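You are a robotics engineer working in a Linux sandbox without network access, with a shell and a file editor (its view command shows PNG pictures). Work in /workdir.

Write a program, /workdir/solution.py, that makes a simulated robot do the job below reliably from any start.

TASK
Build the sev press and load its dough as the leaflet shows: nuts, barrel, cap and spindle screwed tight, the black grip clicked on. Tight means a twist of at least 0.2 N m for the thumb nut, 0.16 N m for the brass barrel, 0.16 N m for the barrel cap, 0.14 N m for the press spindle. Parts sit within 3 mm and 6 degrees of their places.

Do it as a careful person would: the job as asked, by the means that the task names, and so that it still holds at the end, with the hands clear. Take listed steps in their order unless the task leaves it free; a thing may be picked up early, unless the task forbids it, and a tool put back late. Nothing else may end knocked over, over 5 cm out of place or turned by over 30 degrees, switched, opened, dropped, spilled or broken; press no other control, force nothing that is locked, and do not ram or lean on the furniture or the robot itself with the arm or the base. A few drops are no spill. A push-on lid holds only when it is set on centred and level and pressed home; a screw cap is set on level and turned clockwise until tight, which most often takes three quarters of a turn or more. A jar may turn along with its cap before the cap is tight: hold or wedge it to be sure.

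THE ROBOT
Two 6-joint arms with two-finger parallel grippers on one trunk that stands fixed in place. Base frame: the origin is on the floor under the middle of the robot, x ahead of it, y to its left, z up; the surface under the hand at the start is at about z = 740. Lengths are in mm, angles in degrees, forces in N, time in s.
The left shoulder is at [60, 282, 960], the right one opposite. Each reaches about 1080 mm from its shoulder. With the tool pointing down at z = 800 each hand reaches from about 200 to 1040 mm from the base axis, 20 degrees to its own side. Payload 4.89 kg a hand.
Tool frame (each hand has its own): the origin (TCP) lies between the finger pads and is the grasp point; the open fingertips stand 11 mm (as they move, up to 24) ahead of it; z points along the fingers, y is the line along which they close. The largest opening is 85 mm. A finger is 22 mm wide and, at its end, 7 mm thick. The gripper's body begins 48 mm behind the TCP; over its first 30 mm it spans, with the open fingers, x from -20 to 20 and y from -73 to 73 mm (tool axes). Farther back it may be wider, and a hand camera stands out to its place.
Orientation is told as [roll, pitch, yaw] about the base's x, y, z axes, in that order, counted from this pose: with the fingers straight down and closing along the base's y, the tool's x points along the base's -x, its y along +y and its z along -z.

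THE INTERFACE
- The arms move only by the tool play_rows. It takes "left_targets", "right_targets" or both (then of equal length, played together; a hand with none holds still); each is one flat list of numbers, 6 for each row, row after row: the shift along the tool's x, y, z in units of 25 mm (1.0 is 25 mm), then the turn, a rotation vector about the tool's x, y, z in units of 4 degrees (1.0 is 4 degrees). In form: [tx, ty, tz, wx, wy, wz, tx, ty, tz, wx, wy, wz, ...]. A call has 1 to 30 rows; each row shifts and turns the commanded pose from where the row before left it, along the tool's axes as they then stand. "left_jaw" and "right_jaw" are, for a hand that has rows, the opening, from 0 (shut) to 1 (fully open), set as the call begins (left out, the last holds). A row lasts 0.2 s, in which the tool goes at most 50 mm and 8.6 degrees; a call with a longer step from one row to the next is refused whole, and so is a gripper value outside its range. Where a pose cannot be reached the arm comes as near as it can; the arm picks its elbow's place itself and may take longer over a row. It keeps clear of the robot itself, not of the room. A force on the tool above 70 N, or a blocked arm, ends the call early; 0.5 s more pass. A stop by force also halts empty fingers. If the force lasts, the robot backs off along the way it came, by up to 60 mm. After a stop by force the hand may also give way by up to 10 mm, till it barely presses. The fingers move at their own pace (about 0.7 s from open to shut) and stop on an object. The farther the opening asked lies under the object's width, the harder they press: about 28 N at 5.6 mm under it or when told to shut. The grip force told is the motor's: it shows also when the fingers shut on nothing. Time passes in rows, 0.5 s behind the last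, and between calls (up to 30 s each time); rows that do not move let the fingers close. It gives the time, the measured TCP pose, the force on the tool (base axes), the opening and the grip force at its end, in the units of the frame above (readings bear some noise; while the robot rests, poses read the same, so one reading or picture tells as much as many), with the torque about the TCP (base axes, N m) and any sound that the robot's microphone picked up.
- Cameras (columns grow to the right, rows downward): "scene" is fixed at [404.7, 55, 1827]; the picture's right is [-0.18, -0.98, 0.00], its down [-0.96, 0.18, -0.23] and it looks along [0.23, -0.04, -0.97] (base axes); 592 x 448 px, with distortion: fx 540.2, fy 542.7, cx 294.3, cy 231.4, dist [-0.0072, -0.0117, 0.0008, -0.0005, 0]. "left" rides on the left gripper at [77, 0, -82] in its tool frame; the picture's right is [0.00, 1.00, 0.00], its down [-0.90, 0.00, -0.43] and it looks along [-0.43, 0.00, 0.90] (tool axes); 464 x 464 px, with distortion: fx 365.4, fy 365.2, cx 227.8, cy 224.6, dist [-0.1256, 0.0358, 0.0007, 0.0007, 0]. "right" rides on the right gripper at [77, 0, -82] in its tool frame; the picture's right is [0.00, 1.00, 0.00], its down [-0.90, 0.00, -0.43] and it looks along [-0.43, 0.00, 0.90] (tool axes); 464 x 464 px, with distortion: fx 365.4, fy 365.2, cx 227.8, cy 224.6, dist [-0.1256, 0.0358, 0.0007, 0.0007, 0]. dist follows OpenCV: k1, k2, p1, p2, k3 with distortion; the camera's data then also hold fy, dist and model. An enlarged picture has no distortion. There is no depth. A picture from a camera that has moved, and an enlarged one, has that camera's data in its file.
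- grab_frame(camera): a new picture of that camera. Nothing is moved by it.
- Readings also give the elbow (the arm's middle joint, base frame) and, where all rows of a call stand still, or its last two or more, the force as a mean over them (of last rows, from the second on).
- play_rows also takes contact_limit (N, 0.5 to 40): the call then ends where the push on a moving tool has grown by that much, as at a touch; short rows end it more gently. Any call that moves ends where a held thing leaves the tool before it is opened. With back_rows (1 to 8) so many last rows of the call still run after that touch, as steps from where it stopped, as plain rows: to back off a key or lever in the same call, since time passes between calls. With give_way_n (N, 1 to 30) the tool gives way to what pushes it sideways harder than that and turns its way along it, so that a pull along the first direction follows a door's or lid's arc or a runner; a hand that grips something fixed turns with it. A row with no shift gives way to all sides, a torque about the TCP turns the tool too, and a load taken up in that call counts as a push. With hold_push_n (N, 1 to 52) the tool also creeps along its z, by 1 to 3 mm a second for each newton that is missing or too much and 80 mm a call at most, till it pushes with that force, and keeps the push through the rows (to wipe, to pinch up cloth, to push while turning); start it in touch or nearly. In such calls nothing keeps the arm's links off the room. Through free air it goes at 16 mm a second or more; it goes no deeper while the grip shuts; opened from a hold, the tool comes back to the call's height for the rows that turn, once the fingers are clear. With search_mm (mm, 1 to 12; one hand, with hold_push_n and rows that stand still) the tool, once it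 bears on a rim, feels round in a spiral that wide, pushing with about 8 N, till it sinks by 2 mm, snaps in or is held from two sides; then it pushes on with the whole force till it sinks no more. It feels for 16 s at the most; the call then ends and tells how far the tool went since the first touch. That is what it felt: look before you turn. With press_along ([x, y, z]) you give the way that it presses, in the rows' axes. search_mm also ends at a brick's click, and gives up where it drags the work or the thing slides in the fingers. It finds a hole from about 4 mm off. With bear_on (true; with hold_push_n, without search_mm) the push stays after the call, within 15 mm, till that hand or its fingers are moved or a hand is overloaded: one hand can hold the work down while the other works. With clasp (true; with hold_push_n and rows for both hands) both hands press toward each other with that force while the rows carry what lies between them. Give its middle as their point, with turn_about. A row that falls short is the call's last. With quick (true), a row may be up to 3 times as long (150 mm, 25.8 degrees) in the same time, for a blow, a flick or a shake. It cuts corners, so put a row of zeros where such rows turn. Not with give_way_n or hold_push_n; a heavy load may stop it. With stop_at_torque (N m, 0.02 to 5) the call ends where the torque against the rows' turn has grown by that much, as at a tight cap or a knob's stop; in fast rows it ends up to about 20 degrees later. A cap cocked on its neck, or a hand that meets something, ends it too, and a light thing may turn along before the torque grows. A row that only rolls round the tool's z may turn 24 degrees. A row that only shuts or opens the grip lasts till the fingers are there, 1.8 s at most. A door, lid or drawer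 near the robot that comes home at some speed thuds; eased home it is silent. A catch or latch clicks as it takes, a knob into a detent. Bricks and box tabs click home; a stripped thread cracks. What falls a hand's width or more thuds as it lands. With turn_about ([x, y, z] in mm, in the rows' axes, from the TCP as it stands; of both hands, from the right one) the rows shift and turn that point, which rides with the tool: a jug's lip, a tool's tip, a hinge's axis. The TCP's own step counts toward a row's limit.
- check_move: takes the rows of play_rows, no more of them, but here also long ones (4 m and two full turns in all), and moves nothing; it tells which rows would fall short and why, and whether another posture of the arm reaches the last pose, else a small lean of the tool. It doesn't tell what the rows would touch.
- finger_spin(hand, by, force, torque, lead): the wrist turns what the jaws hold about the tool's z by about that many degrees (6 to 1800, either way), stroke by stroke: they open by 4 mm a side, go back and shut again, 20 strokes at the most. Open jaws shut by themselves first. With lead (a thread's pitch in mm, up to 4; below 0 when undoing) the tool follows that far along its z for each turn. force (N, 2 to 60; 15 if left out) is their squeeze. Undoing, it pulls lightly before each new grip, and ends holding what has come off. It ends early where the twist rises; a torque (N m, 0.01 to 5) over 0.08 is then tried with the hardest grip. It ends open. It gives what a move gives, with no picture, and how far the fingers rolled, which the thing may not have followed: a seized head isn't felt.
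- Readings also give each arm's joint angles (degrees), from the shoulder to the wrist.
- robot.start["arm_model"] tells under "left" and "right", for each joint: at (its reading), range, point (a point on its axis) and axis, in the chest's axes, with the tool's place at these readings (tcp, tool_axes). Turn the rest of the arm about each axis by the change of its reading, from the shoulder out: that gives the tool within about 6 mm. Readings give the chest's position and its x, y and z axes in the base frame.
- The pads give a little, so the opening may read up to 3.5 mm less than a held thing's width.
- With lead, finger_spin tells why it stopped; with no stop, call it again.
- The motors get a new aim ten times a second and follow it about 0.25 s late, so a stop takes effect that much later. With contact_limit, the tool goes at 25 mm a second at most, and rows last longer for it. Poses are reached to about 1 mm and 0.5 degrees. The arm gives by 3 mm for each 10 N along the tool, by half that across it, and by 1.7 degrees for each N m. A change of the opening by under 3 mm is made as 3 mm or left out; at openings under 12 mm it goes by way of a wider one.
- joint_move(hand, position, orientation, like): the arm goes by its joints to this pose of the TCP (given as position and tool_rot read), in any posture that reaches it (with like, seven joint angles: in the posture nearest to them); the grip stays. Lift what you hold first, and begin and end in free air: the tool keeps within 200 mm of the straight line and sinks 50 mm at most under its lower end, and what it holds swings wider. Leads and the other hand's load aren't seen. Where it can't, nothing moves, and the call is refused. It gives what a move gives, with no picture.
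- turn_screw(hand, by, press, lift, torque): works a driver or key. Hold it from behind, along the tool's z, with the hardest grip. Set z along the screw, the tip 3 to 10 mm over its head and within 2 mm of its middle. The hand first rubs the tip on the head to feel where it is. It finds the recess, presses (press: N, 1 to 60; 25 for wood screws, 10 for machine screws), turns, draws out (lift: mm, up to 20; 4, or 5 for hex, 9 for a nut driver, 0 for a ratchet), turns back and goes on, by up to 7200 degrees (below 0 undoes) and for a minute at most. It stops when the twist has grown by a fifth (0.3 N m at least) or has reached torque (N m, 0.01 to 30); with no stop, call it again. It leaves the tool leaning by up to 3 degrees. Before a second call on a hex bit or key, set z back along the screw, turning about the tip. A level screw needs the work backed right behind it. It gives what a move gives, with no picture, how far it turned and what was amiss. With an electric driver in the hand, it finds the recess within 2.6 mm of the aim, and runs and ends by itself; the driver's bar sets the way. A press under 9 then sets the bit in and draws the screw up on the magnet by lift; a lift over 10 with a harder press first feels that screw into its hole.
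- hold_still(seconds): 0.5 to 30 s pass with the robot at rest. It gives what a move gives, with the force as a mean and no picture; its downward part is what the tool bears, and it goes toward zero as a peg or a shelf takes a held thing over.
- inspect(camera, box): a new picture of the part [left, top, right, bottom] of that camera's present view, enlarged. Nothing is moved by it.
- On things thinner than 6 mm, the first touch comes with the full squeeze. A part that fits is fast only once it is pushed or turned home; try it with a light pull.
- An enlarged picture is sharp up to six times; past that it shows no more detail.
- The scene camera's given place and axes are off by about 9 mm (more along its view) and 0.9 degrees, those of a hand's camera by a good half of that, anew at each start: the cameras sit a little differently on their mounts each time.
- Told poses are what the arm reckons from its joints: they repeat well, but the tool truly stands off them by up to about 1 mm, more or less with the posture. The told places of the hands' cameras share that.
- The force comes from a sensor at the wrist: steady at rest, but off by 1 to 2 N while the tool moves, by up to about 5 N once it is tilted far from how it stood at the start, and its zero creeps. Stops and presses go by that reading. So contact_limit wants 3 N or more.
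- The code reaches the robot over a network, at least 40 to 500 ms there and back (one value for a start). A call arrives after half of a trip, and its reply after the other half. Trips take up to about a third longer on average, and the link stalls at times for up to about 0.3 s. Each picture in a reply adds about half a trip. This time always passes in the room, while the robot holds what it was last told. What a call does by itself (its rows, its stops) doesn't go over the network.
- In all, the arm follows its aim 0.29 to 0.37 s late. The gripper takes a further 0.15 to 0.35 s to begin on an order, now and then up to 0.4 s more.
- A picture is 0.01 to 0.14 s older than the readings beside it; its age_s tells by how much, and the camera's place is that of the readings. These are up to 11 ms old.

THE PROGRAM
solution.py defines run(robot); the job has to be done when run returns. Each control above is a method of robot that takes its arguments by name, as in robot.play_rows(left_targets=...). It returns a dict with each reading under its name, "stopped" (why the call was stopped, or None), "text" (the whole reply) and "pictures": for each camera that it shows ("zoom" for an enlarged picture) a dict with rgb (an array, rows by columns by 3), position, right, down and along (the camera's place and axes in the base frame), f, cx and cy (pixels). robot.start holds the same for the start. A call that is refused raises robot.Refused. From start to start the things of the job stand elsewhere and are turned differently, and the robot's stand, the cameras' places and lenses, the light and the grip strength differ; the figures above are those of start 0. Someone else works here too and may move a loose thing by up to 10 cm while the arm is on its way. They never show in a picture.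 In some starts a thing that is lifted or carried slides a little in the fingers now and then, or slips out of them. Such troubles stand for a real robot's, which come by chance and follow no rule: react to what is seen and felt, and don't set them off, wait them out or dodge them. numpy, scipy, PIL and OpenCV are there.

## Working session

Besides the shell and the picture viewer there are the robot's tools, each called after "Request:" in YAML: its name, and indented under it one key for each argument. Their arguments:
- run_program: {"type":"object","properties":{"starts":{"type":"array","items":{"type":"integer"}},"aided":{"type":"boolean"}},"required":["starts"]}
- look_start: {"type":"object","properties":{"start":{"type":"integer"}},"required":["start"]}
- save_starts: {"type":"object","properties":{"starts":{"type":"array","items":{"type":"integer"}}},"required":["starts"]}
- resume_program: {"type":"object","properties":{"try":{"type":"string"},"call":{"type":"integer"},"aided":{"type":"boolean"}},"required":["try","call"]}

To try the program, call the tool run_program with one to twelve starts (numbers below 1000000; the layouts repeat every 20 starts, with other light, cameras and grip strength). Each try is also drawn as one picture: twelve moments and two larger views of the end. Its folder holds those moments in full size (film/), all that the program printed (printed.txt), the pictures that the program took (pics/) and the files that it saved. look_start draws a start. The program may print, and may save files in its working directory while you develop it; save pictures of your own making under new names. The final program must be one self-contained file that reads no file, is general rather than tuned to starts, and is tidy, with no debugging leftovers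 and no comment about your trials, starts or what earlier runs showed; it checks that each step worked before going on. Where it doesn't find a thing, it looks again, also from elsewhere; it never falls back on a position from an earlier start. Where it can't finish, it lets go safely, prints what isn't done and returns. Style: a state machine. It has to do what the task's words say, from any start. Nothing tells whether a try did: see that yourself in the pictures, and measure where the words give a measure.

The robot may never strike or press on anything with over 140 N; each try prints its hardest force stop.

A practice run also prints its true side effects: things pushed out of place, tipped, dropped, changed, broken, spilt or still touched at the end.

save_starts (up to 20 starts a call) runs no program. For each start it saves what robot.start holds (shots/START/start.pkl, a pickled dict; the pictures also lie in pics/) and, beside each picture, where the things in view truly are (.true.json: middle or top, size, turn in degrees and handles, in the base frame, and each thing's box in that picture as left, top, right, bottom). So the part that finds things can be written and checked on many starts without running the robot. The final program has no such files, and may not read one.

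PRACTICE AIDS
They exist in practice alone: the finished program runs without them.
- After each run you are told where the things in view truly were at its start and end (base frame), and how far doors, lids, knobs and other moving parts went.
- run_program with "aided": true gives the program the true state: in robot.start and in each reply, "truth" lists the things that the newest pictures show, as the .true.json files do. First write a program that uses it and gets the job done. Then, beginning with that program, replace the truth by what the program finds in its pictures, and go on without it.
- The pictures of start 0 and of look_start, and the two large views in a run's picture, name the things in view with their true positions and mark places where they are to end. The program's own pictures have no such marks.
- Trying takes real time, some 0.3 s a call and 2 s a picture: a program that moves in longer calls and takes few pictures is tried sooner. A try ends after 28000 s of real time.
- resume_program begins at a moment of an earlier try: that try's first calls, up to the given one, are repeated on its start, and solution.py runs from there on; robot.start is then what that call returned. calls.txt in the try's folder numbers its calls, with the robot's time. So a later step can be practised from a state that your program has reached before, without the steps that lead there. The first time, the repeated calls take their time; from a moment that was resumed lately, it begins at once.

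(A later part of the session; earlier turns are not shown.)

Request:
run_program:
  starts: [101,103,104,107,109,112,113,114,116,118]
  aided: false

```text
start 101: the program ran to its end; ended at 1538 s after 759 calls; force stops 0; side effects: none; picture: runs/022_start101/film.png
truly, at the start (base frame, mm): press base middle [753.0, 146.0, 774.0], turned -88.0 degrees; catch dish middle [815.0, 310.0, 761.0], turned -90.0 degrees; leg sleeve middle [683.0, 310.0, 770.0], turned 170.0 degrees; leg sleeve middle [720.0, 323.0, 770.0], turned 148.0 degrees; leg sleeve middle [847.0, 374.0, 770.0], turned -102.0 degrees; three-armed cradle middle [691.0, 516.0, 756.0], turned -12.0 degrees; steel die middle [611.0, -56.0, 755.0], turned -47.0 degrees; dough roll middle [747.0, -254.0, 768.0], turned 178.0 degrees; white piston middle [725.0, -45.0, 760.0], turned -90.0 degrees; thumb nut middle [613.0, 246.0, 752.0], turned 4.0 degrees; thumb nut middle [625.0, 350.0, 756.0], turned -90.0 degrees; thumb nut middle [625.0, 410.0, 756.0], turned -90.0 degrees; brass barrel middle [875.0, -158.0, 780.0], turned -134.0 degrees; barrel cap middle [651.0, -148.0, 759.0], turned 88.0 degrees; press spindle middle [854.0, -31.0, 759.0], turned -21.0 degrees; black hand grip middle [460.0, -164.0, 753.0], turned 49.0 degrees
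truly, at the end (base frame, mm): press base middle [753.0, 145.0, 774.0], turned -88.0 degrees; catch dish middle [754.0, 146.0, 764.0], turned -95.0 degrees; leg sleeve middle [725.0, 92.0, 773.0], turned 145.0 degrees; leg sleeve middle [721.0, 195.0, 773.0], turned 169.0 degrees; leg sleeve middle [813.0, 147.0, 773.0], turned -143.0 degrees; three-armed cradle middle [768.0, 146.0, 801.0], turned -88.0 degrees; dough roll middle [751.0, 144.0, 824.0], turned -149.0 degrees; white piston middle [725.0, -45.0, 760.0], turned -90.0 degrees; thumb nut middle [813.0, 147.0, 809.0], turned 95.0 degrees; thumb nut middle [721.0, 196.0, 809.0], turned -117.0 degrees; thumb nut middle [724.0, 92.0, 809.0], turned -127.0 degrees; brass barrel middle [753.0, 145.0, 836.0], turned -91.0 degrees; barrel cap middle [651.0, -148.0, 759.0], turned 88.0 degrees; press spindle middle [854.0, -31.0, 760.0], turned -22.0 degrees; black hand grip middle [460.0, -164.0, 753.0], turned 49.0 degrees; yellow t-shirt middle [683.0, -491.0, 772.0], its own corners (two of the hem, then the upper outer ends) [[604.0, -495.0, 741.0], [676.0, -487.0, 741.0], [732.0, -589.0, 741.0], [628.0, -414.0, 741.0]], the middle of its top edge [767.0, -514.0, 745.0], 21% lying open
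catch dish: fitted
leg sleeve: fitted
leg sleeve: fitted
leg sleeve: fitted
cradle: fitted
thumb nut: fitted
thumb nut: fitted
thumb nut: fitted
steel die: fitted
brass barrel: fitted
dough roll: there is no way to take it
dough roll: there is no way to take it
dough roll: the fingers did not close on it
dough roll: the fingers did not close on it
dough roll: there is no way to take it
dough roll: it is not where it was seen
dough roll: the fingers did not close on it
dough roll: it is not in sight
Not done: dough roll, white piston, barrel cap, press spindle, black hand grip

start 103: the program ran to its end; ended at 1012 s after 505 calls; force stops 0; side effects: none; picture: runs/022_start103/film.png
truly, at the start (base frame, mm): press base middle [688.0, 155.0, 774.0], turned -4.0 degrees; catch dish middle [736.0, 317.0, 761.0], turned 144.0 degrees; leg sleeve middle [635.0, 290.0, 770.0], turned -90.0 degrees; leg sleeve middle [661.0, 507.0, 770.0], turned -95.0 degrees; leg sleeve middle [614.0, 392.0, 770.0], turned 154.0 degrees; three-armed cradle middle [772.0, 473.0, 762.0], turned 114.0 degrees; steel die middle [540.0, -27.0, 754.0], turned 51.0 degrees; dough roll middle [761.0, -155.0, 768.0], turned -171.0 degrees; white piston middle [624.0, -25.0, 760.0], turned -10.0 degrees; thumb nut middle [575.0, 290.0, 756.0], turned -90.0 degrees; thumb nut middle [575.0, 350.0, 756.0], turned -90.0 degrees; thumb nut middle [575.0, 410.0, 756.0], turned -90.0 degrees; brass barrel middle [783.0, -228.0, 782.0], turned 78.0 degrees; barrel cap middle [577.0, -120.0, 759.0], turned 65.0 degrees; press spindle middle [703.0, -289.0, 750.0], turned -89.0 degrees; black hand grip middle [449.0, -247.0, 753.0], turned -105.0 degrees
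truly, at the end (base frame, mm): press base middle [688.0, 155.0, 774.0], turned -4.0 degrees; catch dish middle [688.0, 154.0, 764.0], turned 104.0 degrees; leg sleeve middle [737.0, 121.0, 773.0], turned -91.0 degrees; leg sleeve middle [692.0, 214.0, 773.0], turned -126.0 degrees; leg sleeve middle [634.0, 128.0, 773.0], turned 121.0 degrees; three-armed cradle middle [675.0, 148.0, 801.0], turned 116.0 degrees; thumb nut middle [692.0, 215.0, 809.0], turned -94.0 degrees; thumb nut middle [737.0, 121.0, 809.0], turned -109.0 degrees; thumb nut middle [634.0, 128.0, 809.0], turned -121.0 degrees; brass barrel middle [688.0, 154.0, 836.0], turned 109.0 degrees; barrel cap middle [688.0, 154.0, 871.0], turned 88.0 degrees; black hand grip middle [688.0, 154.0, 937.0], turned -80.0 degrees; yellow t-shirt middle [633.0, -491.0, 772.0], its own corners (two of the hem, then the upper outer ends) [[554.0, -495.0, 741.0], [626.0, -487.0, 741.0], [682.0, -589.0, 741.0], [578.0, -414.0, 741.0]], the middle of its top edge [717.0, -514.0, 745.0], 21% lying open; leg board middle [680.0, 395.0, 748.0], turned -90.0 degrees; blue napkin middle [642.0, 718.0, 765.0], its own corners [[600.0, 726.0, 741.0], [638.0, 828.0, 741.0], [592.0, 737.0, 789.0], [707.0, 594.0, 743.0]], 21% lying open
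catch dish: fitted
leg sleeve: fitted
leg sleeve: fitted
leg sleeve: fitted
cradle: fitted
thumb nut: fitted
thumb nut: fitted
thumb nut: fitted
steel die: fitted
brass barrel: fitted
dough roll: fitted
white piston: fitted
barrel cap: fitted
press spindle: fitted
black hand grip: fitted
The press is built and loaded.

start 104: the program ran to its end; ended at 991 s after 579 calls; force stops 0; side effects: none; picture: runs/022_start104/film.png
truly, at the start (base frame, mm): press base middle [639.0, 84.0, 774.0], turned -104.0 degrees; catch dish middle [715.0, 260.0, 761.0], turned -90.0 degrees; leg sleeve middle [630.0, 252.0, 770.0], turned 34.0 degrees; leg sleeve middle [585.0, 295.0, 770.0], turned -90.0 degrees; leg sleeve middle [592.0, 435.0, 770.0], turned -50.0 degrees; three-armed cradle middle [696.0, 422.0, 764.0], turned -6.0 degrees; steel die middle [535.0, -95.0, 755.0], turned -90.0 degrees; dough roll middle [639.0, -262.0, 768.0], turned -41.0 degrees; white piston middle [604.0, -91.0, 760.0], turned -29.0 degrees; thumb nut middle [546.0, 222.0, 756.0], turned 2.0 degrees; thumb nut middle [525.0, 300.0, 756.0], turned -90.0 degrees; thumb nut middle [522.0, 394.0, 756.0], turned 10.0 degrees; brass barrel middle [742.0, -213.0, 782.0], turned 134.0 degrees; barrel cap middle [556.0, -182.0, 759.0], turned -96.0 degrees; press spindle middle [723.0, -63.0, 759.0], turned 17.0 degrees; black hand grip middle [399.0, -176.0, 753.0], turned -109.0 degrees
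truly, at the end (base frame, mm): press base middle [639.0, 84.0, 774.0], turned -104.0 degrees; catch dish middle [639.0, 83.0, 764.0], turned -104.0 degrees; leg sleeve middle [598.0, 41.0, 773.0], turned -5.0 degrees; leg sleeve middle [697.0, 69.0, 773.0], turned 99.0 degrees; leg sleeve middle [623.0, 141.0, 773.0], turned -58.0 degrees; three-armed cradle middle [636.0, 98.0, 801.0], turned 16.0 degrees; thumb nut middle [598.0, 40.0, 809.0], turned -30.0 degrees; thumb nut middle [697.0, 69.0, 809.0], turned -116.0 degrees; thumb nut middle [622.0, 141.0, 809.0], turned -21.0 degrees; brass barrel middle [640.0, 83.0, 836.0], turned 172.0 degrees; barrel cap middle [640.0, 83.0, 871.0], turned -71.0 degrees; black hand grip middle [640.0, 83.0, 937.0], turned -89.0 degrees; yellow t-shirt middle [583.0, -541.0, 772.0], its own corners (two of the hem, then the upper outer ends) [[504.0, -545.0, 741.0], [576.0, -537.0, 741.0], [632.0, -639.0, 741.0], [528.0, -464.0, 741.0]], the middle of its top edge [667.0, -564.0, 745.0], 21% lying open; blue napkin middle [592.0, 668.0, 765.0], its own corners [[550.0, 676.0, 741.0], [588.0, 778.0, 741.0], [542.0, 687.0, 789.0], [657.0, 544.0, 743.0]], 21% lying open; leg board middle [630.0, 345.0, 748.0], turned -90.0 degrees
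catch dish: fitted
leg sleeve: fitted
leg sleeve: fitted
leg sleeve: a move was stopped (stopped in row 7 (left hand): the held thing left the tool; the commanded pose is now the measured one)
leg sleeve: fitted
cradle: fitted
thumb nut: fitted
thumb nut: fitted
thumb nut: fitted
steel die: fitted
brass barrel: fitted
dough roll: fitted
white piston: fitted
barrel cap: fitted
press spindle: fitted
black hand grip: fitted
The press is built and loaded.

start 107: the program ran to its end; ended at 1162 s after 706 calls; force stops 0; side effects: none; picture: runs/022_start107/film.png
truly, at the start (base frame, mm): press base middle [633.0, 91.0, 774.0], turned -98.0 degrees; catch dish middle [674.0, 295.0, 761.0], turned -153.0 degrees; leg sleeve middle [499.0, 402.0, 770.0], turned 102.0 degrees; leg sleeve middle [582.0, 307.0, 770.0], turned 48.0 degrees; leg sleeve middle [587.0, 345.0, 770.0], turned -90.0 degrees; three-armed cradle middle [682.0, 445.0, 761.0], turned 21.0 degrees; steel die middle [535.0, -95.0, 755.0], turned -90.0 degrees; dough roll middle [644.0, -167.0, 768.0], turned -106.0 degrees; white piston middle [625.0, -95.0, 760.0], turned -90.0 degrees; thumb nut middle [528.0, 235.0, 756.0], turned -90.0 degrees; thumb nut middle [528.0, 295.0, 756.0], turned -90.0 degrees; thumb nut middle [527.0, 355.0, 756.0], turned -90.0 degrees; brass barrel middle [745.0, -190.0, 782.0], turned 23.0 degrees; barrel cap middle [563.0, -175.0, 759.0], turned 98.0 degrees; press spindle middle [722.0, -58.0, 760.0], turned 167.0 degrees; black hand grip middle [376.0, -217.0, 753.0], turned 53.0 degrees
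truly, at the end (base frame, mm): press base middle [632.0, 91.0, 774.0], turned -98.0 degrees; catch dish middle [632.0, 91.0, 764.0], turned -168.0 degrees; leg sleeve middle [596.0, 44.0, 773.0], turned 50.0 degrees; leg sleeve middle [692.0, 82.0, 773.0], turned 13.0 degrees; leg sleeve middle [610.0, 146.0, 773.0], turned -74.0 degrees; three-armed cradle middle [627.0, 104.0, 801.0], turned 22.0 degrees; thumb nut middle [610.0, 147.0, 809.0], turned -108.0 degrees; thumb nut middle [692.0, 83.0, 809.0], turned 103.0 degrees; thumb nut middle [595.0, 44.0, 809.0], turned -133.0 degrees; brass barrel middle [632.0, 90.0, 835.0], turned 44.0 degrees; barrel cap middle [632.0, 90.0, 871.0], turned 122.0 degrees; press spindle middle [632.0, 90.0, 900.0], turned -39.0 degrees; black hand grip middle [632.0, 90.0, 937.0], turned 68.0 degrees; yellow t-shirt middle [583.0, -541.0, 772.0], its own corners (two of the hem, then the upper outer ends) [[504.0, -545.0, 741.0], [576.0, -537.0, 741.0], [632.0, -639.0, 741.0], [528.0, -464.0, 741.0]], the middle of its top edge [667.0, -564.0, 745.0], 21% lying open; blue napkin middle [592.0, 668.0, 765.0], its own corners [[550.0, 676.0, 741.0], [588.0, 778.0, 741.0], [542.0, 687.0, 789.0], [657.0, 544.0, 743.0]], 21% lying open; leg board middle [632.0, 340.0, 748.0], turned -90.0 degrees
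catch dish: fitted
leg sleeve: fitted
leg sleeve: fitted
leg sleeve: fitted
cradle: fitted
thumb nut: fitted
thumb nut: fitted
thumb nut: a move was stopped (stopped in row 5 (left hand): the held thing left the tool; the commanded pose is now the measured one)
thumb nut: it slipped out of the fingers
thumb nut: fitted
steel die: fitted
brass barrel: fitted
dough roll: fitted
white piston: fitted
barrel cap: fitted
press spindle: it is not where it was seen
press spindle: fitted
black hand grip: a move was stopped (stopped in row 7 (right hand): the held thing left the tool; the commanded pose is now the measured one)
black hand grip: fitted
The press is built and loaded.

start 109: the program ran to its end; ended at 916 s after 557 calls; force stops 0; side effects: none; picture: runs/022_start109/film.png
truly, at the start (base frame, mm): press base middle [718.0, 82.0, 774.0], turned -93.0 degrees; catch dish middle [765.0, 260.0, 761.0], turned -90.0 degrees; leg sleeve middle [673.0, 255.0, 770.0], turned 138.0 degrees; leg sleeve middle [642.0, 464.0, 770.0], turned -36.0 degrees; leg sleeve middle [646.0, 376.0, 770.0], turned -96.0 degrees; three-armed cradle middle [765.0, 392.0, 764.0], turned -116.0 degrees; steel die middle [603.0, -74.0, 755.0], turned 96.0 degrees; dough roll middle [651.0, -290.0, 768.0], turned 158.0 degrees; white piston middle [716.0, -95.0, 760.0], turned -179.0 degrees; thumb nut middle [575.0, 240.0, 756.0], turned -90.0 degrees; thumb nut middle [575.0, 300.0, 756.0], turned -90.0 degrees; thumb nut middle [617.0, 218.0, 756.0], turned 28.0 degrees; brass barrel middle [768.0, -202.0, 782.0], turned 173.0 degrees; barrel cap middle [609.0, -177.0, 759.0], turned 71.0 degrees; press spindle middle [806.0, -73.0, 761.0], turned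 -19.0 degrees; black hand grip middle [474.0, -239.0, 753.0], turned -40.0 degrees
truly, at the end (base frame, mm): press base middle [718.0, 82.0, 774.0], turned -94.0 degrees; catch dish middle [717.0, 81.0, 764.0], turned -87.0 degrees; leg sleeve middle [691.0, 135.0, 773.0], turned 174.0 degrees; leg sleeve middle [777.0, 77.0, 773.0], turned -57.0 degrees; leg sleeve middle [684.0, 31.0, 773.0], turned -140.0 degrees; three-armed cradle middle [709.0, 69.0, 801.0], turned 146.0 degrees; thumb nut middle [691.0, 135.0, 809.0], turned -109.0 degrees; thumb nut middle [684.0, 32.0, 809.0], turned -108.0 degrees; thumb nut middle [777.0, 78.0, 809.0], turned 27.0 degrees; brass barrel middle [718.0, 81.0, 835.0], turned -161.0 degrees; barrel cap middle [718.0, 81.0, 871.0], turned 96.0 degrees; black hand grip middle [718.0, 81.0, 937.0], turned -18.0 degrees; yellow t-shirt middle [633.0, -541.0, 772.0], its own corners (two of the hem, then the upper outer ends) [[554.0, -545.0, 741.0], [626.0, -537.0, 741.0], [682.0, -639.0, 741.0], [578.0, -464.0, 741.0]], the middle of its top edge [717.0, -564.0, 745.0], 21% lying open; blue napkin middle [642.0, 668.0, 765.0], its own corners [[600.0, 676.0, 741.0], [638.0, 778.0, 741.0], [592.0, 687.0, 789.0], [707.0, 544.0, 743.0]], 21% lying open; leg board middle [680.0, 345.0, 748.0], turned -90.0 degrees
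catch dish: fitted
leg sleeve: fitted
leg sleeve: fitted
leg sleeve: fitted
cradle: a move was stopped (stopped in row 6 (left hand): the held thing left the tool; the commanded pose is now the measured one)
cradle: fitted
thumb nut: fitted
thumb nut: fitted
thumb nut: fitted
steel die: fitted
brass barrel: fitted
dough roll: fitted
white piston: fitted
barrel cap: fitted
press spindle: fitted
black hand grip: fitted
The press is built and loaded.

start 112: the program ran to its end; ended at 1205 s after 726 calls; force stops 0; side effects: none; picture: runs/022_start112/film.png
truly, at the start (base frame, mm): press base middle [616.0, 105.0, 774.0], turned -96.0 degrees; catch dish middle [715.0, 260.0, 761.0], turned -90.0 degrees; leg sleeve middle [636.0, 255.0, 770.0], turned -94.0 degrees; leg sleeve middle [585.0, 295.0, 770.0], turned -90.0 degrees; leg sleeve middle [550.0, 392.0, 770.0], turned 124.0 degrees; three-armed cradle middle [722.0, 445.0, 762.0], turned 1.0 degrees; steel die middle [489.0, -107.0, 753.0], turned 141.0 degrees; dough roll middle [549.0, -296.0, 768.0], turned -26.0 degrees; white piston middle [625.0, -95.0, 760.0], turned -90.0 degrees; thumb nut middle [525.0, 240.0, 756.0], turned -90.0 degrees; thumb nut middle [525.0, 300.0, 756.0], turned -90.0 degrees; thumb nut middle [498.0, 401.0, 756.0], turned 28.0 degrees; brass barrel middle [732.0, -301.0, 782.0], turned -168.0 degrees; barrel cap middle [540.0, -185.0, 759.0], turned -90.0 degrees; press spindle middle [720.0, -95.0, 783.0], turned -90.0 degrees; black hand grip middle [430.0, -203.0, 753.0], turned -75.0 degrees
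truly, at the end (base frame, mm): press base middle [616.0, 106.0, 774.0], turned -96.0 degrees; catch dish middle [617.0, 106.0, 764.0], turned -89.0 degrees; leg sleeve middle [592.0, 160.0, 773.0], turned -64.0 degrees; leg sleeve middle [581.0, 56.0, 773.0], turned -121.0 degrees; leg sleeve middle [676.0, 99.0, 773.0], turned 73.0 degrees; three-armed cradle middle [631.0, 105.0, 801.0], turned -96.0 degrees; thumb nut middle [592.0, 160.0, 809.0], turned -102.0 degrees; thumb nut middle [676.0, 99.0, 809.0], turned -111.0 degrees; thumb nut middle [581.0, 57.0, 809.0], turned -25.0 degrees; brass barrel middle [616.0, 106.0, 835.0], turned -128.0 degrees; barrel cap middle [616.0, 106.0, 871.0], turned 21.0 degrees; black hand grip middle [616.0, 106.0, 937.0], turned -21.0 degrees; yellow t-shirt middle [583.0, -541.0, 772.0], its own corners (two of the hem, then the upper outer ends) [[504.0, -545.0, 741.0], [576.0, -537.0, 741.0], [632.0, -639.0, 741.0], [528.0, -464.0, 741.0]], the middle of its top edge [667.0, -564.0, 745.0], 21% lying open; blue napkin middle [592.0, 668.0, 765.0], its own corners [[550.0, 676.0, 741.0], [588.0, 778.0, 741.0], [542.0, 687.0, 789.0], [657.0, 544.0, 743.0]], 21% lying open; leg board middle [630.0, 345.0, 748.0], turned -90.0 degrees
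catch dish: fitted
leg sleeve: fitted
leg sleeve: fitted
leg sleeve: fitted
cradle: a move was stopped (stopped in row 5 (left hand): the held thing left the tool; the commanded pose is now the measured one)
cradle: fitted
thumb nut: fitted
thumb nut: fitted
thumb nut: fitted
steel die: fitted
brass barrel: fitted
dough roll: it did not come up with the hand
dough roll: fitted
white piston: fitted
barrel cap: it is not where it was seen
barrel cap: fitted
press spindle: fitted
black hand grip: a move was stopped (stopped in row 5 (right hand): the held thing left the tool; the commanded pose is now the measured one)
black hand grip: fitted
The press is built and loaded.

start 113: the program ran to its end; ended at 1160 s after 652 calls; force stops 0; side effects: none; picture: runs/022_start113/film.png
truly, at the start (base frame, mm): press base middle [675.0, 2.0, 774.0], turned -94.0 degrees; catch dish middle [765.0, 210.0, 761.0], turned -90.0 degrees; leg sleeve middle [664.0, 192.0, 770.0], turned 177.0 degrees; leg sleeve middle [587.0, 366.0, 770.0], turned -172.0 degrees; leg sleeve middle [639.0, 383.0, 770.0], turned 113.0 degrees; three-armed cradle middle [753.0, 364.0, 763.0], turned -136.0 degrees; steel die middle [585.0, -145.0, 755.0], turned -90.0 degrees; dough roll middle [744.0, -348.0, 768.0], turned 124.0 degrees; white piston middle [675.0, -145.0, 760.0], turned -90.0 degrees; thumb nut middle [600.0, 209.0, 756.0], turned -4.0 degrees; thumb nut middle [575.0, 250.0, 756.0], turned -90.0 degrees; thumb nut middle [575.0, 310.0, 756.0], turned -90.0 degrees; brass barrel middle [801.0, -240.0, 782.0], turned 73.0 degrees; barrel cap middle [601.0, -221.0, 759.0], turned -69.0 degrees; press spindle middle [749.0, -134.0, 759.0], turned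 5.0 degrees; black hand grip middle [536.0, -344.0, 759.0], turned 145.0 degrees
truly, at the end (base frame, mm): press base middle [674.0, 2.0, 774.0], turned -94.0 degrees; catch dish middle [674.0, 1.0, 764.0], turned -85.0 degrees; leg sleeve middle [734.0, -2.0, 773.0], turned 149.0 degrees; leg sleeve middle [641.0, -48.0, 773.0], turned 153.0 degrees; leg sleeve middle [647.0, 55.0, 773.0], turned 121.0 degrees; three-armed cradle middle [666.0, -10.0, 801.0], turned 147.0 degrees; thumb nut middle [647.0, 56.0, 809.0], turned -31.0 degrees; thumb nut middle [641.0, -48.0, 809.0], turned -124.0 degrees; thumb nut middle [734.0, -2.0, 809.0], turned -123.0 degrees; brass barrel middle [674.0, 2.0, 836.0], turned 95.0 degrees; barrel cap middle [674.0, 2.0, 871.0], turned -52.0 degrees; press spindle middle [674.0, 2.0, 900.0], turned -12.0 degrees; black hand grip middle [674.0, 2.0, 937.0], turned -169.0 degrees; yellow t-shirt middle [633.0, -591.0, 772.0], its own corners (two of the hem, then the upper outer ends) [[554.0, -595.0, 741.0], [626.0, -587.0, 741.0], [682.0, -689.0, 741.0], [578.0, -514.0, 741.0]], the middle of its top edge [717.0, -614.0, 745.0], 21% lying open; blue napkin middle [642.0, 618.0, 765.0], its own corners [[600.0, 626.0, 741.0], [638.0, 728.0, 741.0], [592.0, 637.0, 789.0], [707.0, 494.0, 743.0]], 21% lying open; leg board middle [680.0, 295.0, 748.0], turned -90.0 degrees
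catch dish: fitted
leg sleeve: fitted
leg sleeve: fitted
leg sleeve: fitted
cradle: fitted
thumb nut: fitted
thumb nut: fitted
thumb nut: fitted
steel die: fitted
brass barrel: fitted
dough roll: fitted
white piston: fitted
barrel cap: fitted
press spindle: fitted
black hand grip: a move was stopped (stopped in row 13 (right hand): the held thing left the tool; the commanded pose is now the measured one)
black hand grip: a move was stopped (stopped in row 28 (right hand): the held thing left the tool; the commanded pose is now the measured one)
black hand grip: fitted
The press is built and loaded.

start 114: the program ran to its end; ended at 829 s after 499 calls; force stops 0; side effects: none; picture: runs/022_start114/film.png
truly, at the start (base frame, mm): press base middle [619.0, 5.0, 774.0], turned -94.0 degrees; catch dish middle [715.0, 160.0, 761.0], turned -90.0 degrees; leg sleeve middle [629.0, 158.0, 770.0], turned -52.0 degrees; leg sleeve middle [598.0, 334.0, 770.0], turned -86.0 degrees; leg sleeve middle [584.0, 283.0, 770.0], turned -148.0 degrees; three-armed cradle middle [727.0, 337.0, 761.0], turned 82.0 degrees; steel die middle [488.0, -173.0, 753.0], turned -17.0 degrees; dough roll middle [643.0, -313.0, 768.0], turned -111.0 degrees; white piston middle [550.0, -428.0, 758.0], turned 84.0 degrees; thumb nut middle [525.0, 140.0, 756.0], turned -90.0 degrees; thumb nut middle [525.0, 200.0, 756.0], turned -90.0 degrees; thumb nut middle [501.0, 334.0, 756.0], turned 135.0 degrees; brass barrel middle [778.0, -320.0, 779.0], turned 11.0 degrees; barrel cap middle [540.0, -285.0, 759.0], turned -90.0 degrees; press spindle middle [738.0, -156.0, 754.0], turned 34.0 degrees; black hand grip middle [407.0, -321.0, 753.0], turned 16.0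 degrees
truly, at the end (base frame, mm): press base middle [619.0, 5.0, 774.0], turned -94.0 degrees; catch dish middle [619.0, 4.0, 764.0], turned -77.0 degrees; leg sleeve middle [679.0, 1.0, 773.0], turned -74.0 degrees; leg sleeve middle [592.0, 59.0, 773.0], turned -60.0 degrees; leg sleeve middle [585.0, -46.0, 773.0], turned -174.0 degrees; three-armed cradle middle [613.0, 18.0, 801.0], turned 26.0 degrees; thumb nut middle [585.0, -45.0, 809.0], turned -112.0 degrees; thumb nut middle [592.0, 58.0, 809.0], turned -102.0 degrees; thumb nut middle [679.0, 1.0, 809.0], turned 93.0 degrees; brass barrel middle [619.0, 4.0, 835.0], turned 39.0 degrees; barrel cap middle [619.0, 4.0, 871.0], turned -55.0 degrees; press spindle middle [619.0, 4.0, 900.0], turned 72.0 degrees; black hand grip middle [619.0, 4.0, 937.0], turned 40.0 degrees; blue napkin middle [591.0, 568.0, 765.0], its own corners [[550.0, 576.0, 741.0], [588.0, 678.0, 741.0], [542.0, 587.0, 789.0], [657.0, 444.0, 743.0]], 21% lying open; yellow t-shirt middle [583.0, -640.0, 772.0], its own corners (two of the hem, then the upper outer ends) [[504.0, -645.0, 741.0], [576.0, -637.0, 741.0], [632.0, -739.0, 741.0], [529.0, -563.0, 741.0]], the middle of its top edge [667.0, -664.0, 745.0], 21% lying open; barrel board middle [630.0, -285.0, 754.0], turned -90.0 degrees
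catch dish: fitted
leg sleeve: fitted
leg sleeve: fitted
leg sleeve: fitted
cradle: fitted
thumb nut: fitted
thumb nut: fitted
thumb nut: fitted
steel die: fitted
brass barrel: fitted
dough roll: fitted
white piston: fitted
barrel cap: fitted
press spindle: fitted
black hand grip: fitted
The press is built and loaded.

start 116: the program ran to its end; ended at 994 s after 525 calls; force stops 0; side effects: none; picture: runs/022_start116/film.png
truly, at the start (base frame, mm): press base middle [703.0, 129.0, 774.0], turned 90.0 degrees; catch dish middle [654.0, 494.0, 761.0], turned -97.0 degrees; leg sleeve middle [695.0, 559.0, 748.0], turned 3.0 degrees; leg sleeve middle [823.0, 497.0, 770.0], turned 52.0 degrees; leg sleeve middle [674.0, 365.0, 770.0], turned 75.0 degrees; three-armed cradle middle [780.0, 399.0, 764.0], turned 1.0 degrees; steel die middle [635.0, -45.0, 755.0], turned -90.0 degrees; dough roll middle [717.0, -255.0, 768.0], turned -173.0 degrees; white piston middle [725.0, -45.0, 760.0], turned -90.0 degrees; thumb nut middle [625.0, 290.0, 756.0], turned -90.0 degrees; thumb nut middle [625.0, 350.0, 756.0], turned -90.0 degrees; thumb nut middle [587.0, 424.0, 752.0], turned 9.0 degrees; brass barrel middle [752.0, -135.0, 782.0], turned -61.0 degrees; barrel cap middle [663.0, -155.0, 759.0], turned -10.0 degrees; press spindle middle [845.0, 2.0, 754.0], turned 81.0 degrees; black hand grip middle [551.0, -256.0, 753.0], turned -38.0 degrees
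truly, at the end (base frame, mm): press base middle [703.0, 129.0, 774.0], turned 88.0 degrees; catch dish middle [703.0, 129.0, 764.0], turned -115.0 degrees; leg sleeve middle [735.0, 179.0, 773.0], turned 65.0 degrees; leg sleeve middle [731.0, 75.0, 773.0], turned 24.0 degrees; leg sleeve middle [643.0, 131.0, 773.0], turned 31.0 degrees; three-armed cradle middle [711.0, 142.0, 801.0], turned -32.0 degrees; thumb nut middle [731.0, 76.0, 809.0], turned -118.0 degrees; thumb nut middle [643.0, 131.0, 809.0], turned -122.0 degrees; thumb nut middle [735.0, 180.0, 809.0], turned -31.0 degrees; brass barrel middle [703.0, 129.0, 835.0], turned -40.0 degrees; barrel cap middle [703.0, 129.0, 871.0], turned 16.0 degrees; black hand grip middle [703.0, 129.0, 937.0], turned -16.0 degrees; yellow t-shirt middle [683.0, -491.0, 772.0], its own corners (two of the hem, then the upper outer ends) [[604.0, -495.0, 741.0], [676.0, -487.0, 741.0], [732.0, -589.0, 741.0], [628.0, -414.0, 741.0]], the middle of its top edge [767.0, -514.0, 745.0], 21% lying open; leg board middle [730.0, 395.0, 748.0], turned -90.0 degrees
catch dish: fitted
leg sleeve: fitted
leg sleeve: fitted
leg sleeve: fitted
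cradle: fitted
thumb nut: fitted
thumb nut: fitted
thumb nut: fitted
steel die: fitted
brass barrel: fitted
dough roll: fitted
white piston: fitted
barrel cap: fitted
press spindle: fitted
black hand grip: fitted
The press is built and loaded.

start 118: the program ran to its end; ended at 1064 s after 603 calls; force stops 0; side effects: none; picture: runs/022_start118/film.png
truly, at the start (base frame, mm): press base middle [657.0, 95.0, 774.0], turned -82.0 degrees; catch dish middle [715.0, 262.0, 761.0], turned -90.0 degrees; leg sleeve middle [564.0, 223.0, 770.0], turned -86.0 degrees; leg sleeve middle [650.0, 263.0, 770.0], turned 7.0 degrees; leg sleeve middle [543.0, 357.0, 770.0], turned -52.0 degrees; three-armed cradle middle [670.0, 433.0, 763.0], turned -84.0 degrees; steel die middle [492.0, -104.0, 754.0], turned -32.0 degrees; dough roll middle [590.0, -272.0, 768.0], turned 135.0 degrees; white piston middle [658.0, -95.0, 760.0], turned 56.0 degrees; thumb nut middle [526.0, 241.0, 756.0], turned -90.0 degrees; thumb nut middle [525.0, 301.0, 756.0], turned -90.0 degrees; thumb nut middle [567.0, 473.0, 756.0], turned 157.0 degrees; brass barrel middle [776.0, -178.0, 780.0], turned -92.0 degrees; barrel cap middle [540.0, -185.0, 759.0], turned -90.0 degrees; press spindle middle [731.0, -47.0, 754.0], turned 110.0 degrees; black hand grip middle [372.0, -246.0, 753.0], turned -6.0 degrees
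truly, at the end (base frame, mm): press base middle [653.0, 97.0, 774.0], turned -80.0 degrees; catch dish middle [653.0, 96.0, 764.0], turned -77.0 degrees; leg sleeve middle [712.0, 107.0, 773.0], turned -103.0 degrees; leg sleeve middle [633.0, 41.0, 773.0], turned -16.0 degrees; leg sleeve middle [614.0, 143.0, 773.0], turned -15.0 degrees; three-armed cradle middle [668.0, 99.0, 801.0], turned -80.0 degrees; thumb nut middle [633.0, 40.0, 809.0], turned -117.0 degrees; thumb nut middle [712.0, 108.0, 809.0], turned -110.0 degrees; thumb nut middle [614.0, 143.0, 809.0], turned 85.0 degrees; brass barrel middle [653.0, 97.0, 836.0], turned -61.0 degrees; barrel cap middle [653.0, 97.0, 872.0], turned -62.0 degrees; press spindle middle [653.0, 97.0, 900.0], turned -64.0 degrees; black hand grip middle [653.0, 97.0, 937.0], turned 22.0 degrees; yellow t-shirt middle [583.0, -540.0, 772.0], its own corners (two of the hem, then the upper outer ends) [[504.0, -545.0, 741.0], [576.0, -537.0, 741.0], [632.0, -639.0, 741.0], [528.0, -463.0, 741.0]], the middle of its top edge [667.0, -564.0, 745.0], 21% lying open; blue napkin middle [591.0, 668.0, 765.0], its own corners [[550.0, 676.0, 741.0], [588.0, 778.0, 741.0], [542.0, 687.0, 789.0], [657.0, 544.0, 743.0]], 21% lying open; leg board middle [630.0, 347.0, 748.0], turned -90.0 degrees
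catch dish: fitted
leg sleeve: fitted
leg sleeve: fitted
leg sleeve: fitted
cradle: fitted
thumb nut: fitted
thumb nut: fitted
thumb nut: fitted
steel die: a move was stopped (stopped in row 4 (right hand): the held thing left the tool; the commanded pose is now the measured one)
steel die: fitted
brass barrel: fitted
dough roll: fitted
white piston: fitted
barrel cap: fitted
press spindle: a move was stopped (stopped in row 4 (right hand): the held thing left the tool; the commanded pose is now the measured one)
press spindle: fitted
black hand grip: fitted
The press is built and loaded.
```

```bash
cd /workdir; ls runs/022_start101/pics | wc -l; ls runs/022_start101/pics | sed -n '1,6p'; awk '{print $1,$2,$4}' runs/022_start101/calls.txt | sed -n '345,470p' | tr '\n' ';'; cat ov.py st.py
```

```text
544
000_left.json
000_left.png
000_right.json
000_right.png
000_scene.json
000_scene.png
345 637.7 play_rows;346 643.0 play_rows;347 643.2 inspect;348 646.8 play_rows;349 648.3 play_rows;350 649.8 play_rows;351 654.1 play_rows;352 656.8 play_rows;353 657.0 inspect;354 659.3 play_rows;355 659.5 inspect;356 662.3 play_rows;357 662.5 inspect;358 665.8 play_rows;359 667.9 play_rows;360 669.6 play_rows;361 672.8 play_rows;362 673.0 inspect;363 673.7 inspect;364 675.8 play_rows;365 676.8 play_rows;366 677.9 play_rows;367 680.0 play_rows;368 683.5 play_rows;369 685.6 play_rows;370 687.1 play_rows;371 689.2 play_rows;372 691.3 play_rows;373 695.6 play_rows;374 697.1 play_rows;375 700.9 play_rows;376 702.0 play_rows;377 704.2 play_rows;378 709.2 play_rows;379 710.3 play_rows;380 711.7 play_rows;381 713.2 play_rows;382 715.0 play_rows;383 715.1 inspect;384 715.4 inspect;385 719.6 play_rows;386 722.3 play_rows;387 722.5 inspect;388 724.7 play_rows;389 724.9 inspect;390 727.5 play_rows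;391 727.7 inspect;392 729.0 play_rows;393 732.0 play_rows;394 733.6 play_rows;395 734.9 play_rows;396 736.5 play_rows;397 741.8 play_rows;398 742.0 inspect;399 744.8 play_rows;400 746.1 play_rows;401 747.6 play_rows;402 749.0 play_rows;403 753.4 play_rows;404 756.1 play_rows;405 756.3 inspect;406 758.5 play_rows;407 758.7 inspect;408 761.1 play_rows;409 761.3 inspect;410 764.5 play_rows;411 766.0 play_rows;412 768.3 play_rows;413 769.3 play_rows;414 770.4 play_rows;415 772.1 play_rows;416 773.2 play_rows;417 776.5 play_rows;418 776.7 inspect;419 777.9 play_rows;420 778.1 inspect;421 780.1 play_rows;422 781.2 play_rows;423 782.3 play_rows;424 784.2 play_rows;425 786.6 play_rows;426 787.7 play_rows;427 789.2 play_rows;428 790.7 play_rows;429 792.6 play_rows;430 792.9 inspect;431 793.1 inspect;432 796.2 play_rows;433 796.5 inspect;434 796.8 inspect;435 799.6 play_rows;436 799.8 inspect;437 800.1 inspect;438 802.3 play_rows;439 802.5 inspect;440 804.7 play_rows;441 804.9 inspect;442 836.0 play_rows;443 839.2 play_rows;444 843.3 play_rows;445 845.5 play_rows;446 845.7 inspect;447 846.0 inspect;448 847.6 play_rows;449 847.8 inspect;450 848.2 inspect;451 849.7 play_rows;452 850.0 inspect;453 850.3 inspect;454 851.9 play_rows;455 852.0 inspect;456 852.3 inspect;457 854.6 play_rows;458 854.8 inspect;459 855.1 inspect;460 857.6 play_rows;461 857.8 inspect;462 858.1 inspect;463 859.7 play_rows;464 859.9 inspect;465 860.2 inspect;466 861.8 play_rows;467 862.0 inspect;468 862.3 inspect;469 895.1 play_rows;470 899.1 play_rows;exec(open('data.py').read())
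def load(run):
    V,F=pickle.load(open(f'runs/{run}/views.pkl','rb'));return V,F
def view(run,n,V=None):
    V=V or load(run)[0];d=dict(V[n]);d['rgb']=np.array(Image.open(sorted(glob.glob(f'runs/{run}/pics/*_zoom.png'),key=lambda f:int(f.split('/')[-1].split('_')[0]))[sorted(V).index(n)-len(V)]).convert('RGB'))
    v=unpack(d,d['mount']);v.truth=d['truth'];v.n=n;v.w=d['w'];return v
def press_of(f):
    w=World();w.press.pose=Pose(*f[8]) 
    for n,a in f[7][1:]: w.add_to_press(SHAPES[n],a)
    return w
def item_of(f):
    return Item(press_of(f).press.shape if f[3]=='press' else SHAPES[f[3]],Pose(f[4],f[5]),f[6])
def tag(im,t): cv2.putText(im,t,(4,14),0,.45,(255,255,0),1,cv2.LINE_AA);return im
if __name__=='__main__' and __import__('sys').argv[0]=='ov.py':
    import sys
    ims=[]
    for a in sys.argv[2:]:
        run,ns=a.split(':');V,F=load(run)
        for n in map(int,ns.split(',')):
            v=view(run,n,V);fs=[f for f in F if n in f[2] and f[3]!='press' or f[2][0]==n]
            for f in fs[-2:] or [None]:
                im=overlay(v,[item_of(f)] if f else [],1,press_of(f).fitted if f and f[0]=='check' else ())
                ims.append(tag(im,f'{run[4:]} {n} '+(f'{f[0]}.{f[1]} {f[6]:.2f}' if f else '')))
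    grid(ims,int(sys.argv[1]),'v/a.png')
exec(open('data.py').read())
ALL={s.name:s for s in list(globals().values()) if isinstance(s,Shape)}
class R0:
    def __init__(s,D): s.start={**D['readings'],**D['start'],'pictures':D['lens']}
def job_of(f):
    D=pickle.load(open(f,'rb'));job=Job(R0(D))
    I=lambda t:t and Item(ALL[t[0]],Pose(t[1],t[2]),t[3]);w=job.world
    w.press.pose=Pose(*D['press'])
    for n,a in D['built'][1:]: w.add_to_press(ALL[n],a)
    w.loose,w.furniture=list(map(I,D['loose'])),list(map(I,D['furniture']));w.cloths=Heaps.__new__(Heaps);vars(w.cloths).update(D['cloths'])
    job.steps=job.steps[-D['left']:];A={a.name:a for a in job.arms};job.arm=A[D['arm']];job.parked={A[n] for n in D['parked']};job.calibrated=True
    return job
def gs(g): return g and f"tool{180-(g.pose@g.hold.inverse()).tilt:.0f} lean{180-g.hold.tilt:.0f} w{g.band.width} h{g.band.height} pad{g.hold.apply(g.band.height*EZ).round(1)} open{g.opening:.0f}"
exec(open('ov.py').read().split("if __name__")[0].split('\n',1)[1])
def brief(it): return f"{it.shape.name} sc{it.score:.2f} su{it.support:.0f} p{it.pose.p.round(1).tolist()} m{it.middle.round().tolist()} tilt{it.pose.tilt:.1f} yaw{bearing(it.pose.R[:,0]):.1f}"
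```

View /workdir/runs/022_start101/film.png

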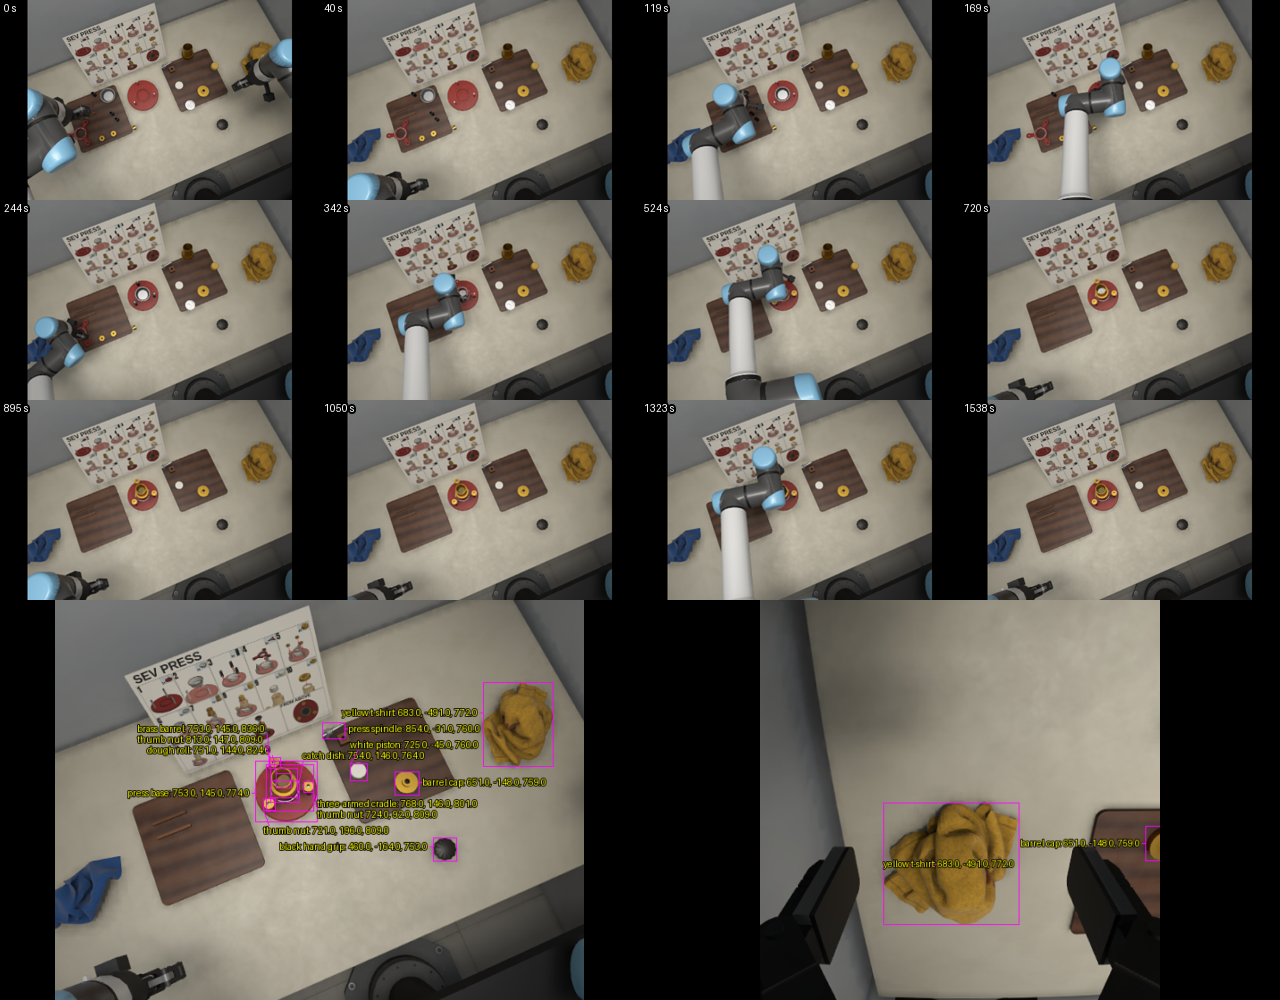

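```bash
cd /workdir && ls runs/022_start101/pics | grep png | awk 'NR>120 && NR<150' | tr '\n' ' '; cat runs/022_start101/pics/$(ls runs/022_start101/pics | grep zoom.json | tail -1); echo; cat data.py; python - <<'E'
import glob
calls=[l.split() for l in open('/workdir/runs/022_start101/calls.txt')]
ins=[int(c[0]) for c in calls if len(c)>3 and c[3]=='inspect']
fs=sorted(glob.glob('/workdir/runs/022_start101/pics/*_zoom.png'),key=lambda f:int(f.split('/')[-1].split('_')[0]))
print(len(ins),len(fs),[(n,fs[k].split('/')[-1]) for k,n in enumerate(ins) if 415<n<470])
E
```

```text
485_zoom.png 487_zoom.png 489_zoom.png 495_zoom.png 496_zoom.png 498_zoom.png 499_zoom.png 501_zoom.png 502_zoom.png 504_zoom.png 505_zoom.png 507_zoom.png 508_zoom.png 510_zoom.png 511_zoom.png 513_zoom.png 514_zoom.png 516_zoom.png 517_zoom.png 521_zoom.png 523_zoom.png 527_zoom.png 528_zoom.png 530_zoom.png 531_zoom.png 534_zoom.png 535_zoom.png 537_zoom.png 538_zoom.png {"position": [370.6, -113.6, 1111.4], "right": [-0.3421, 0.9396, 0.0001], "down": [0.915, 0.3331, 0.2281], "along": [0.2143, 0.0781, -0.9737], "f": 332.9, "cx": 228.0, "cy": 224.6, "age_s": 0.022}
exec(open('dev.py').read())
def unpack(d,mount=None):
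    a=FakeArm(dict(h=d['h'],p=d['tp'],R=d['tR']),mount,d['w'])
    return View(dict(rgb=d['rgb'],position=d['p'],right=d['R'][:,0],down=d['R'][:,1],along=d['R'][:,2],f=d['f'],cx=d['c'][0],cy=d['c'][1]),a)
def data(s):
    return pickle.load(open(sorted(glob.glob(f'runs/*_start{s}/data.pkl'))[-1],'rb'))
def true_base(s):
    b=[t for t in truth(s) if t['name']=='press base'][0]
    return Pose([*b['centre'][:2],740],turn(EZ,b['yaw']))
LAYOUTS=[0,1,2,3,6,10,12,13,14,15,16,18]
LOOSE=[DISH,SLEEVE,SLEEVE,SLEEVE,CRADLE,NUT,NUT,NUT,DIE,BARREL,DOUGH,PISTON,CAP,SPINDLE,GRIP]
def mounts(s):
    f=f'v/mount{s}.pkl'
    if not os.path.exists(f):
        D=data(s);pickle.dump({h:calibrate([unpack(d) for d in D['cal',h]],true_base(s))[0] for h in('left','right')},open(f,'wb'))
    return pickle.load(open(f,'rb'))
def survey(s):
    M=mounts(s);return [unpack(d,M[d['h']]) for d in data(s)['survey']]
def true_middle(t):
    c=np.array(t['centre'])
    return c-turn(EZ,t['yaw'])@[0,15,0] if 'cradle' in t['name'] else c
def report(s,parts):
    out=[]
    for t in truth(s):
        sh=NAMES.get(t['name'])
        if sh in(None,BASE): continue
        c=[p for p in parts if p.shape is sh]
        if not c: out.append(f'{sh.name} MISSING');continue
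        p=min(c,key=lambda p:np.linalg.norm(p.middle-true_middle(t)));e=np.linalg.norm(p.middle-true_middle(t))
        dt=min(abs(p.pose.tilt-t['tilt']),abs(180-p.pose.tilt-t['tilt']) if sh in(SLEEVE,DOUGH,PISTON) else 999)
        out.append(f"{sh.name.split()[-1]} {p.score*100:.0f}"+(f"[e{e:.0f} t{p.pose.tilt:.0f}/{t['tilt']}]" if e>5 or dt>8 else ''))
    print('   ',' '.join(out))
SHAPES={s.name:s for s in list(NAMES.values())+[BOARD,HOLDER,RAILS,LEAFLET]}
def found(s): return [Item(SHAPES[n],Pose(p,R),sc) for n,p,R,sc in pickle.load(open(f'v/found{s}.pkl','rb'))]
269 269 [(418, '465_zoom.png'), (420, '467_zoom.png'), (430, '477_zoom.png'), (431, '478_zoom.png'), (433, '480_zoom.png'), (434, '481_zoom.png'), (436, '484_zoom.png'), (437, '485_zoom.png'), (439, '487_zoom.png'), (441, '489_zoom.png'), (446, '495_zoom.png'), (447, '496_zoom.png'), (449, '498_zoom.png'), (450, '499_zoom.png'), (452, '501_zoom.png'), (453, '502_zoom.png'), (455, '504_zoom.png'), (456, '505_zoom.png'), (458, '507_zoom.png'), (459, '508_zoom.png'), (461, '510_zoom.png'), (462, '511_zoom.png'), (464, '513_zoom.png'), (465, '514_zoom.png'), (467, '516_zoom.png'), (468, '517_zoom.png')]
```

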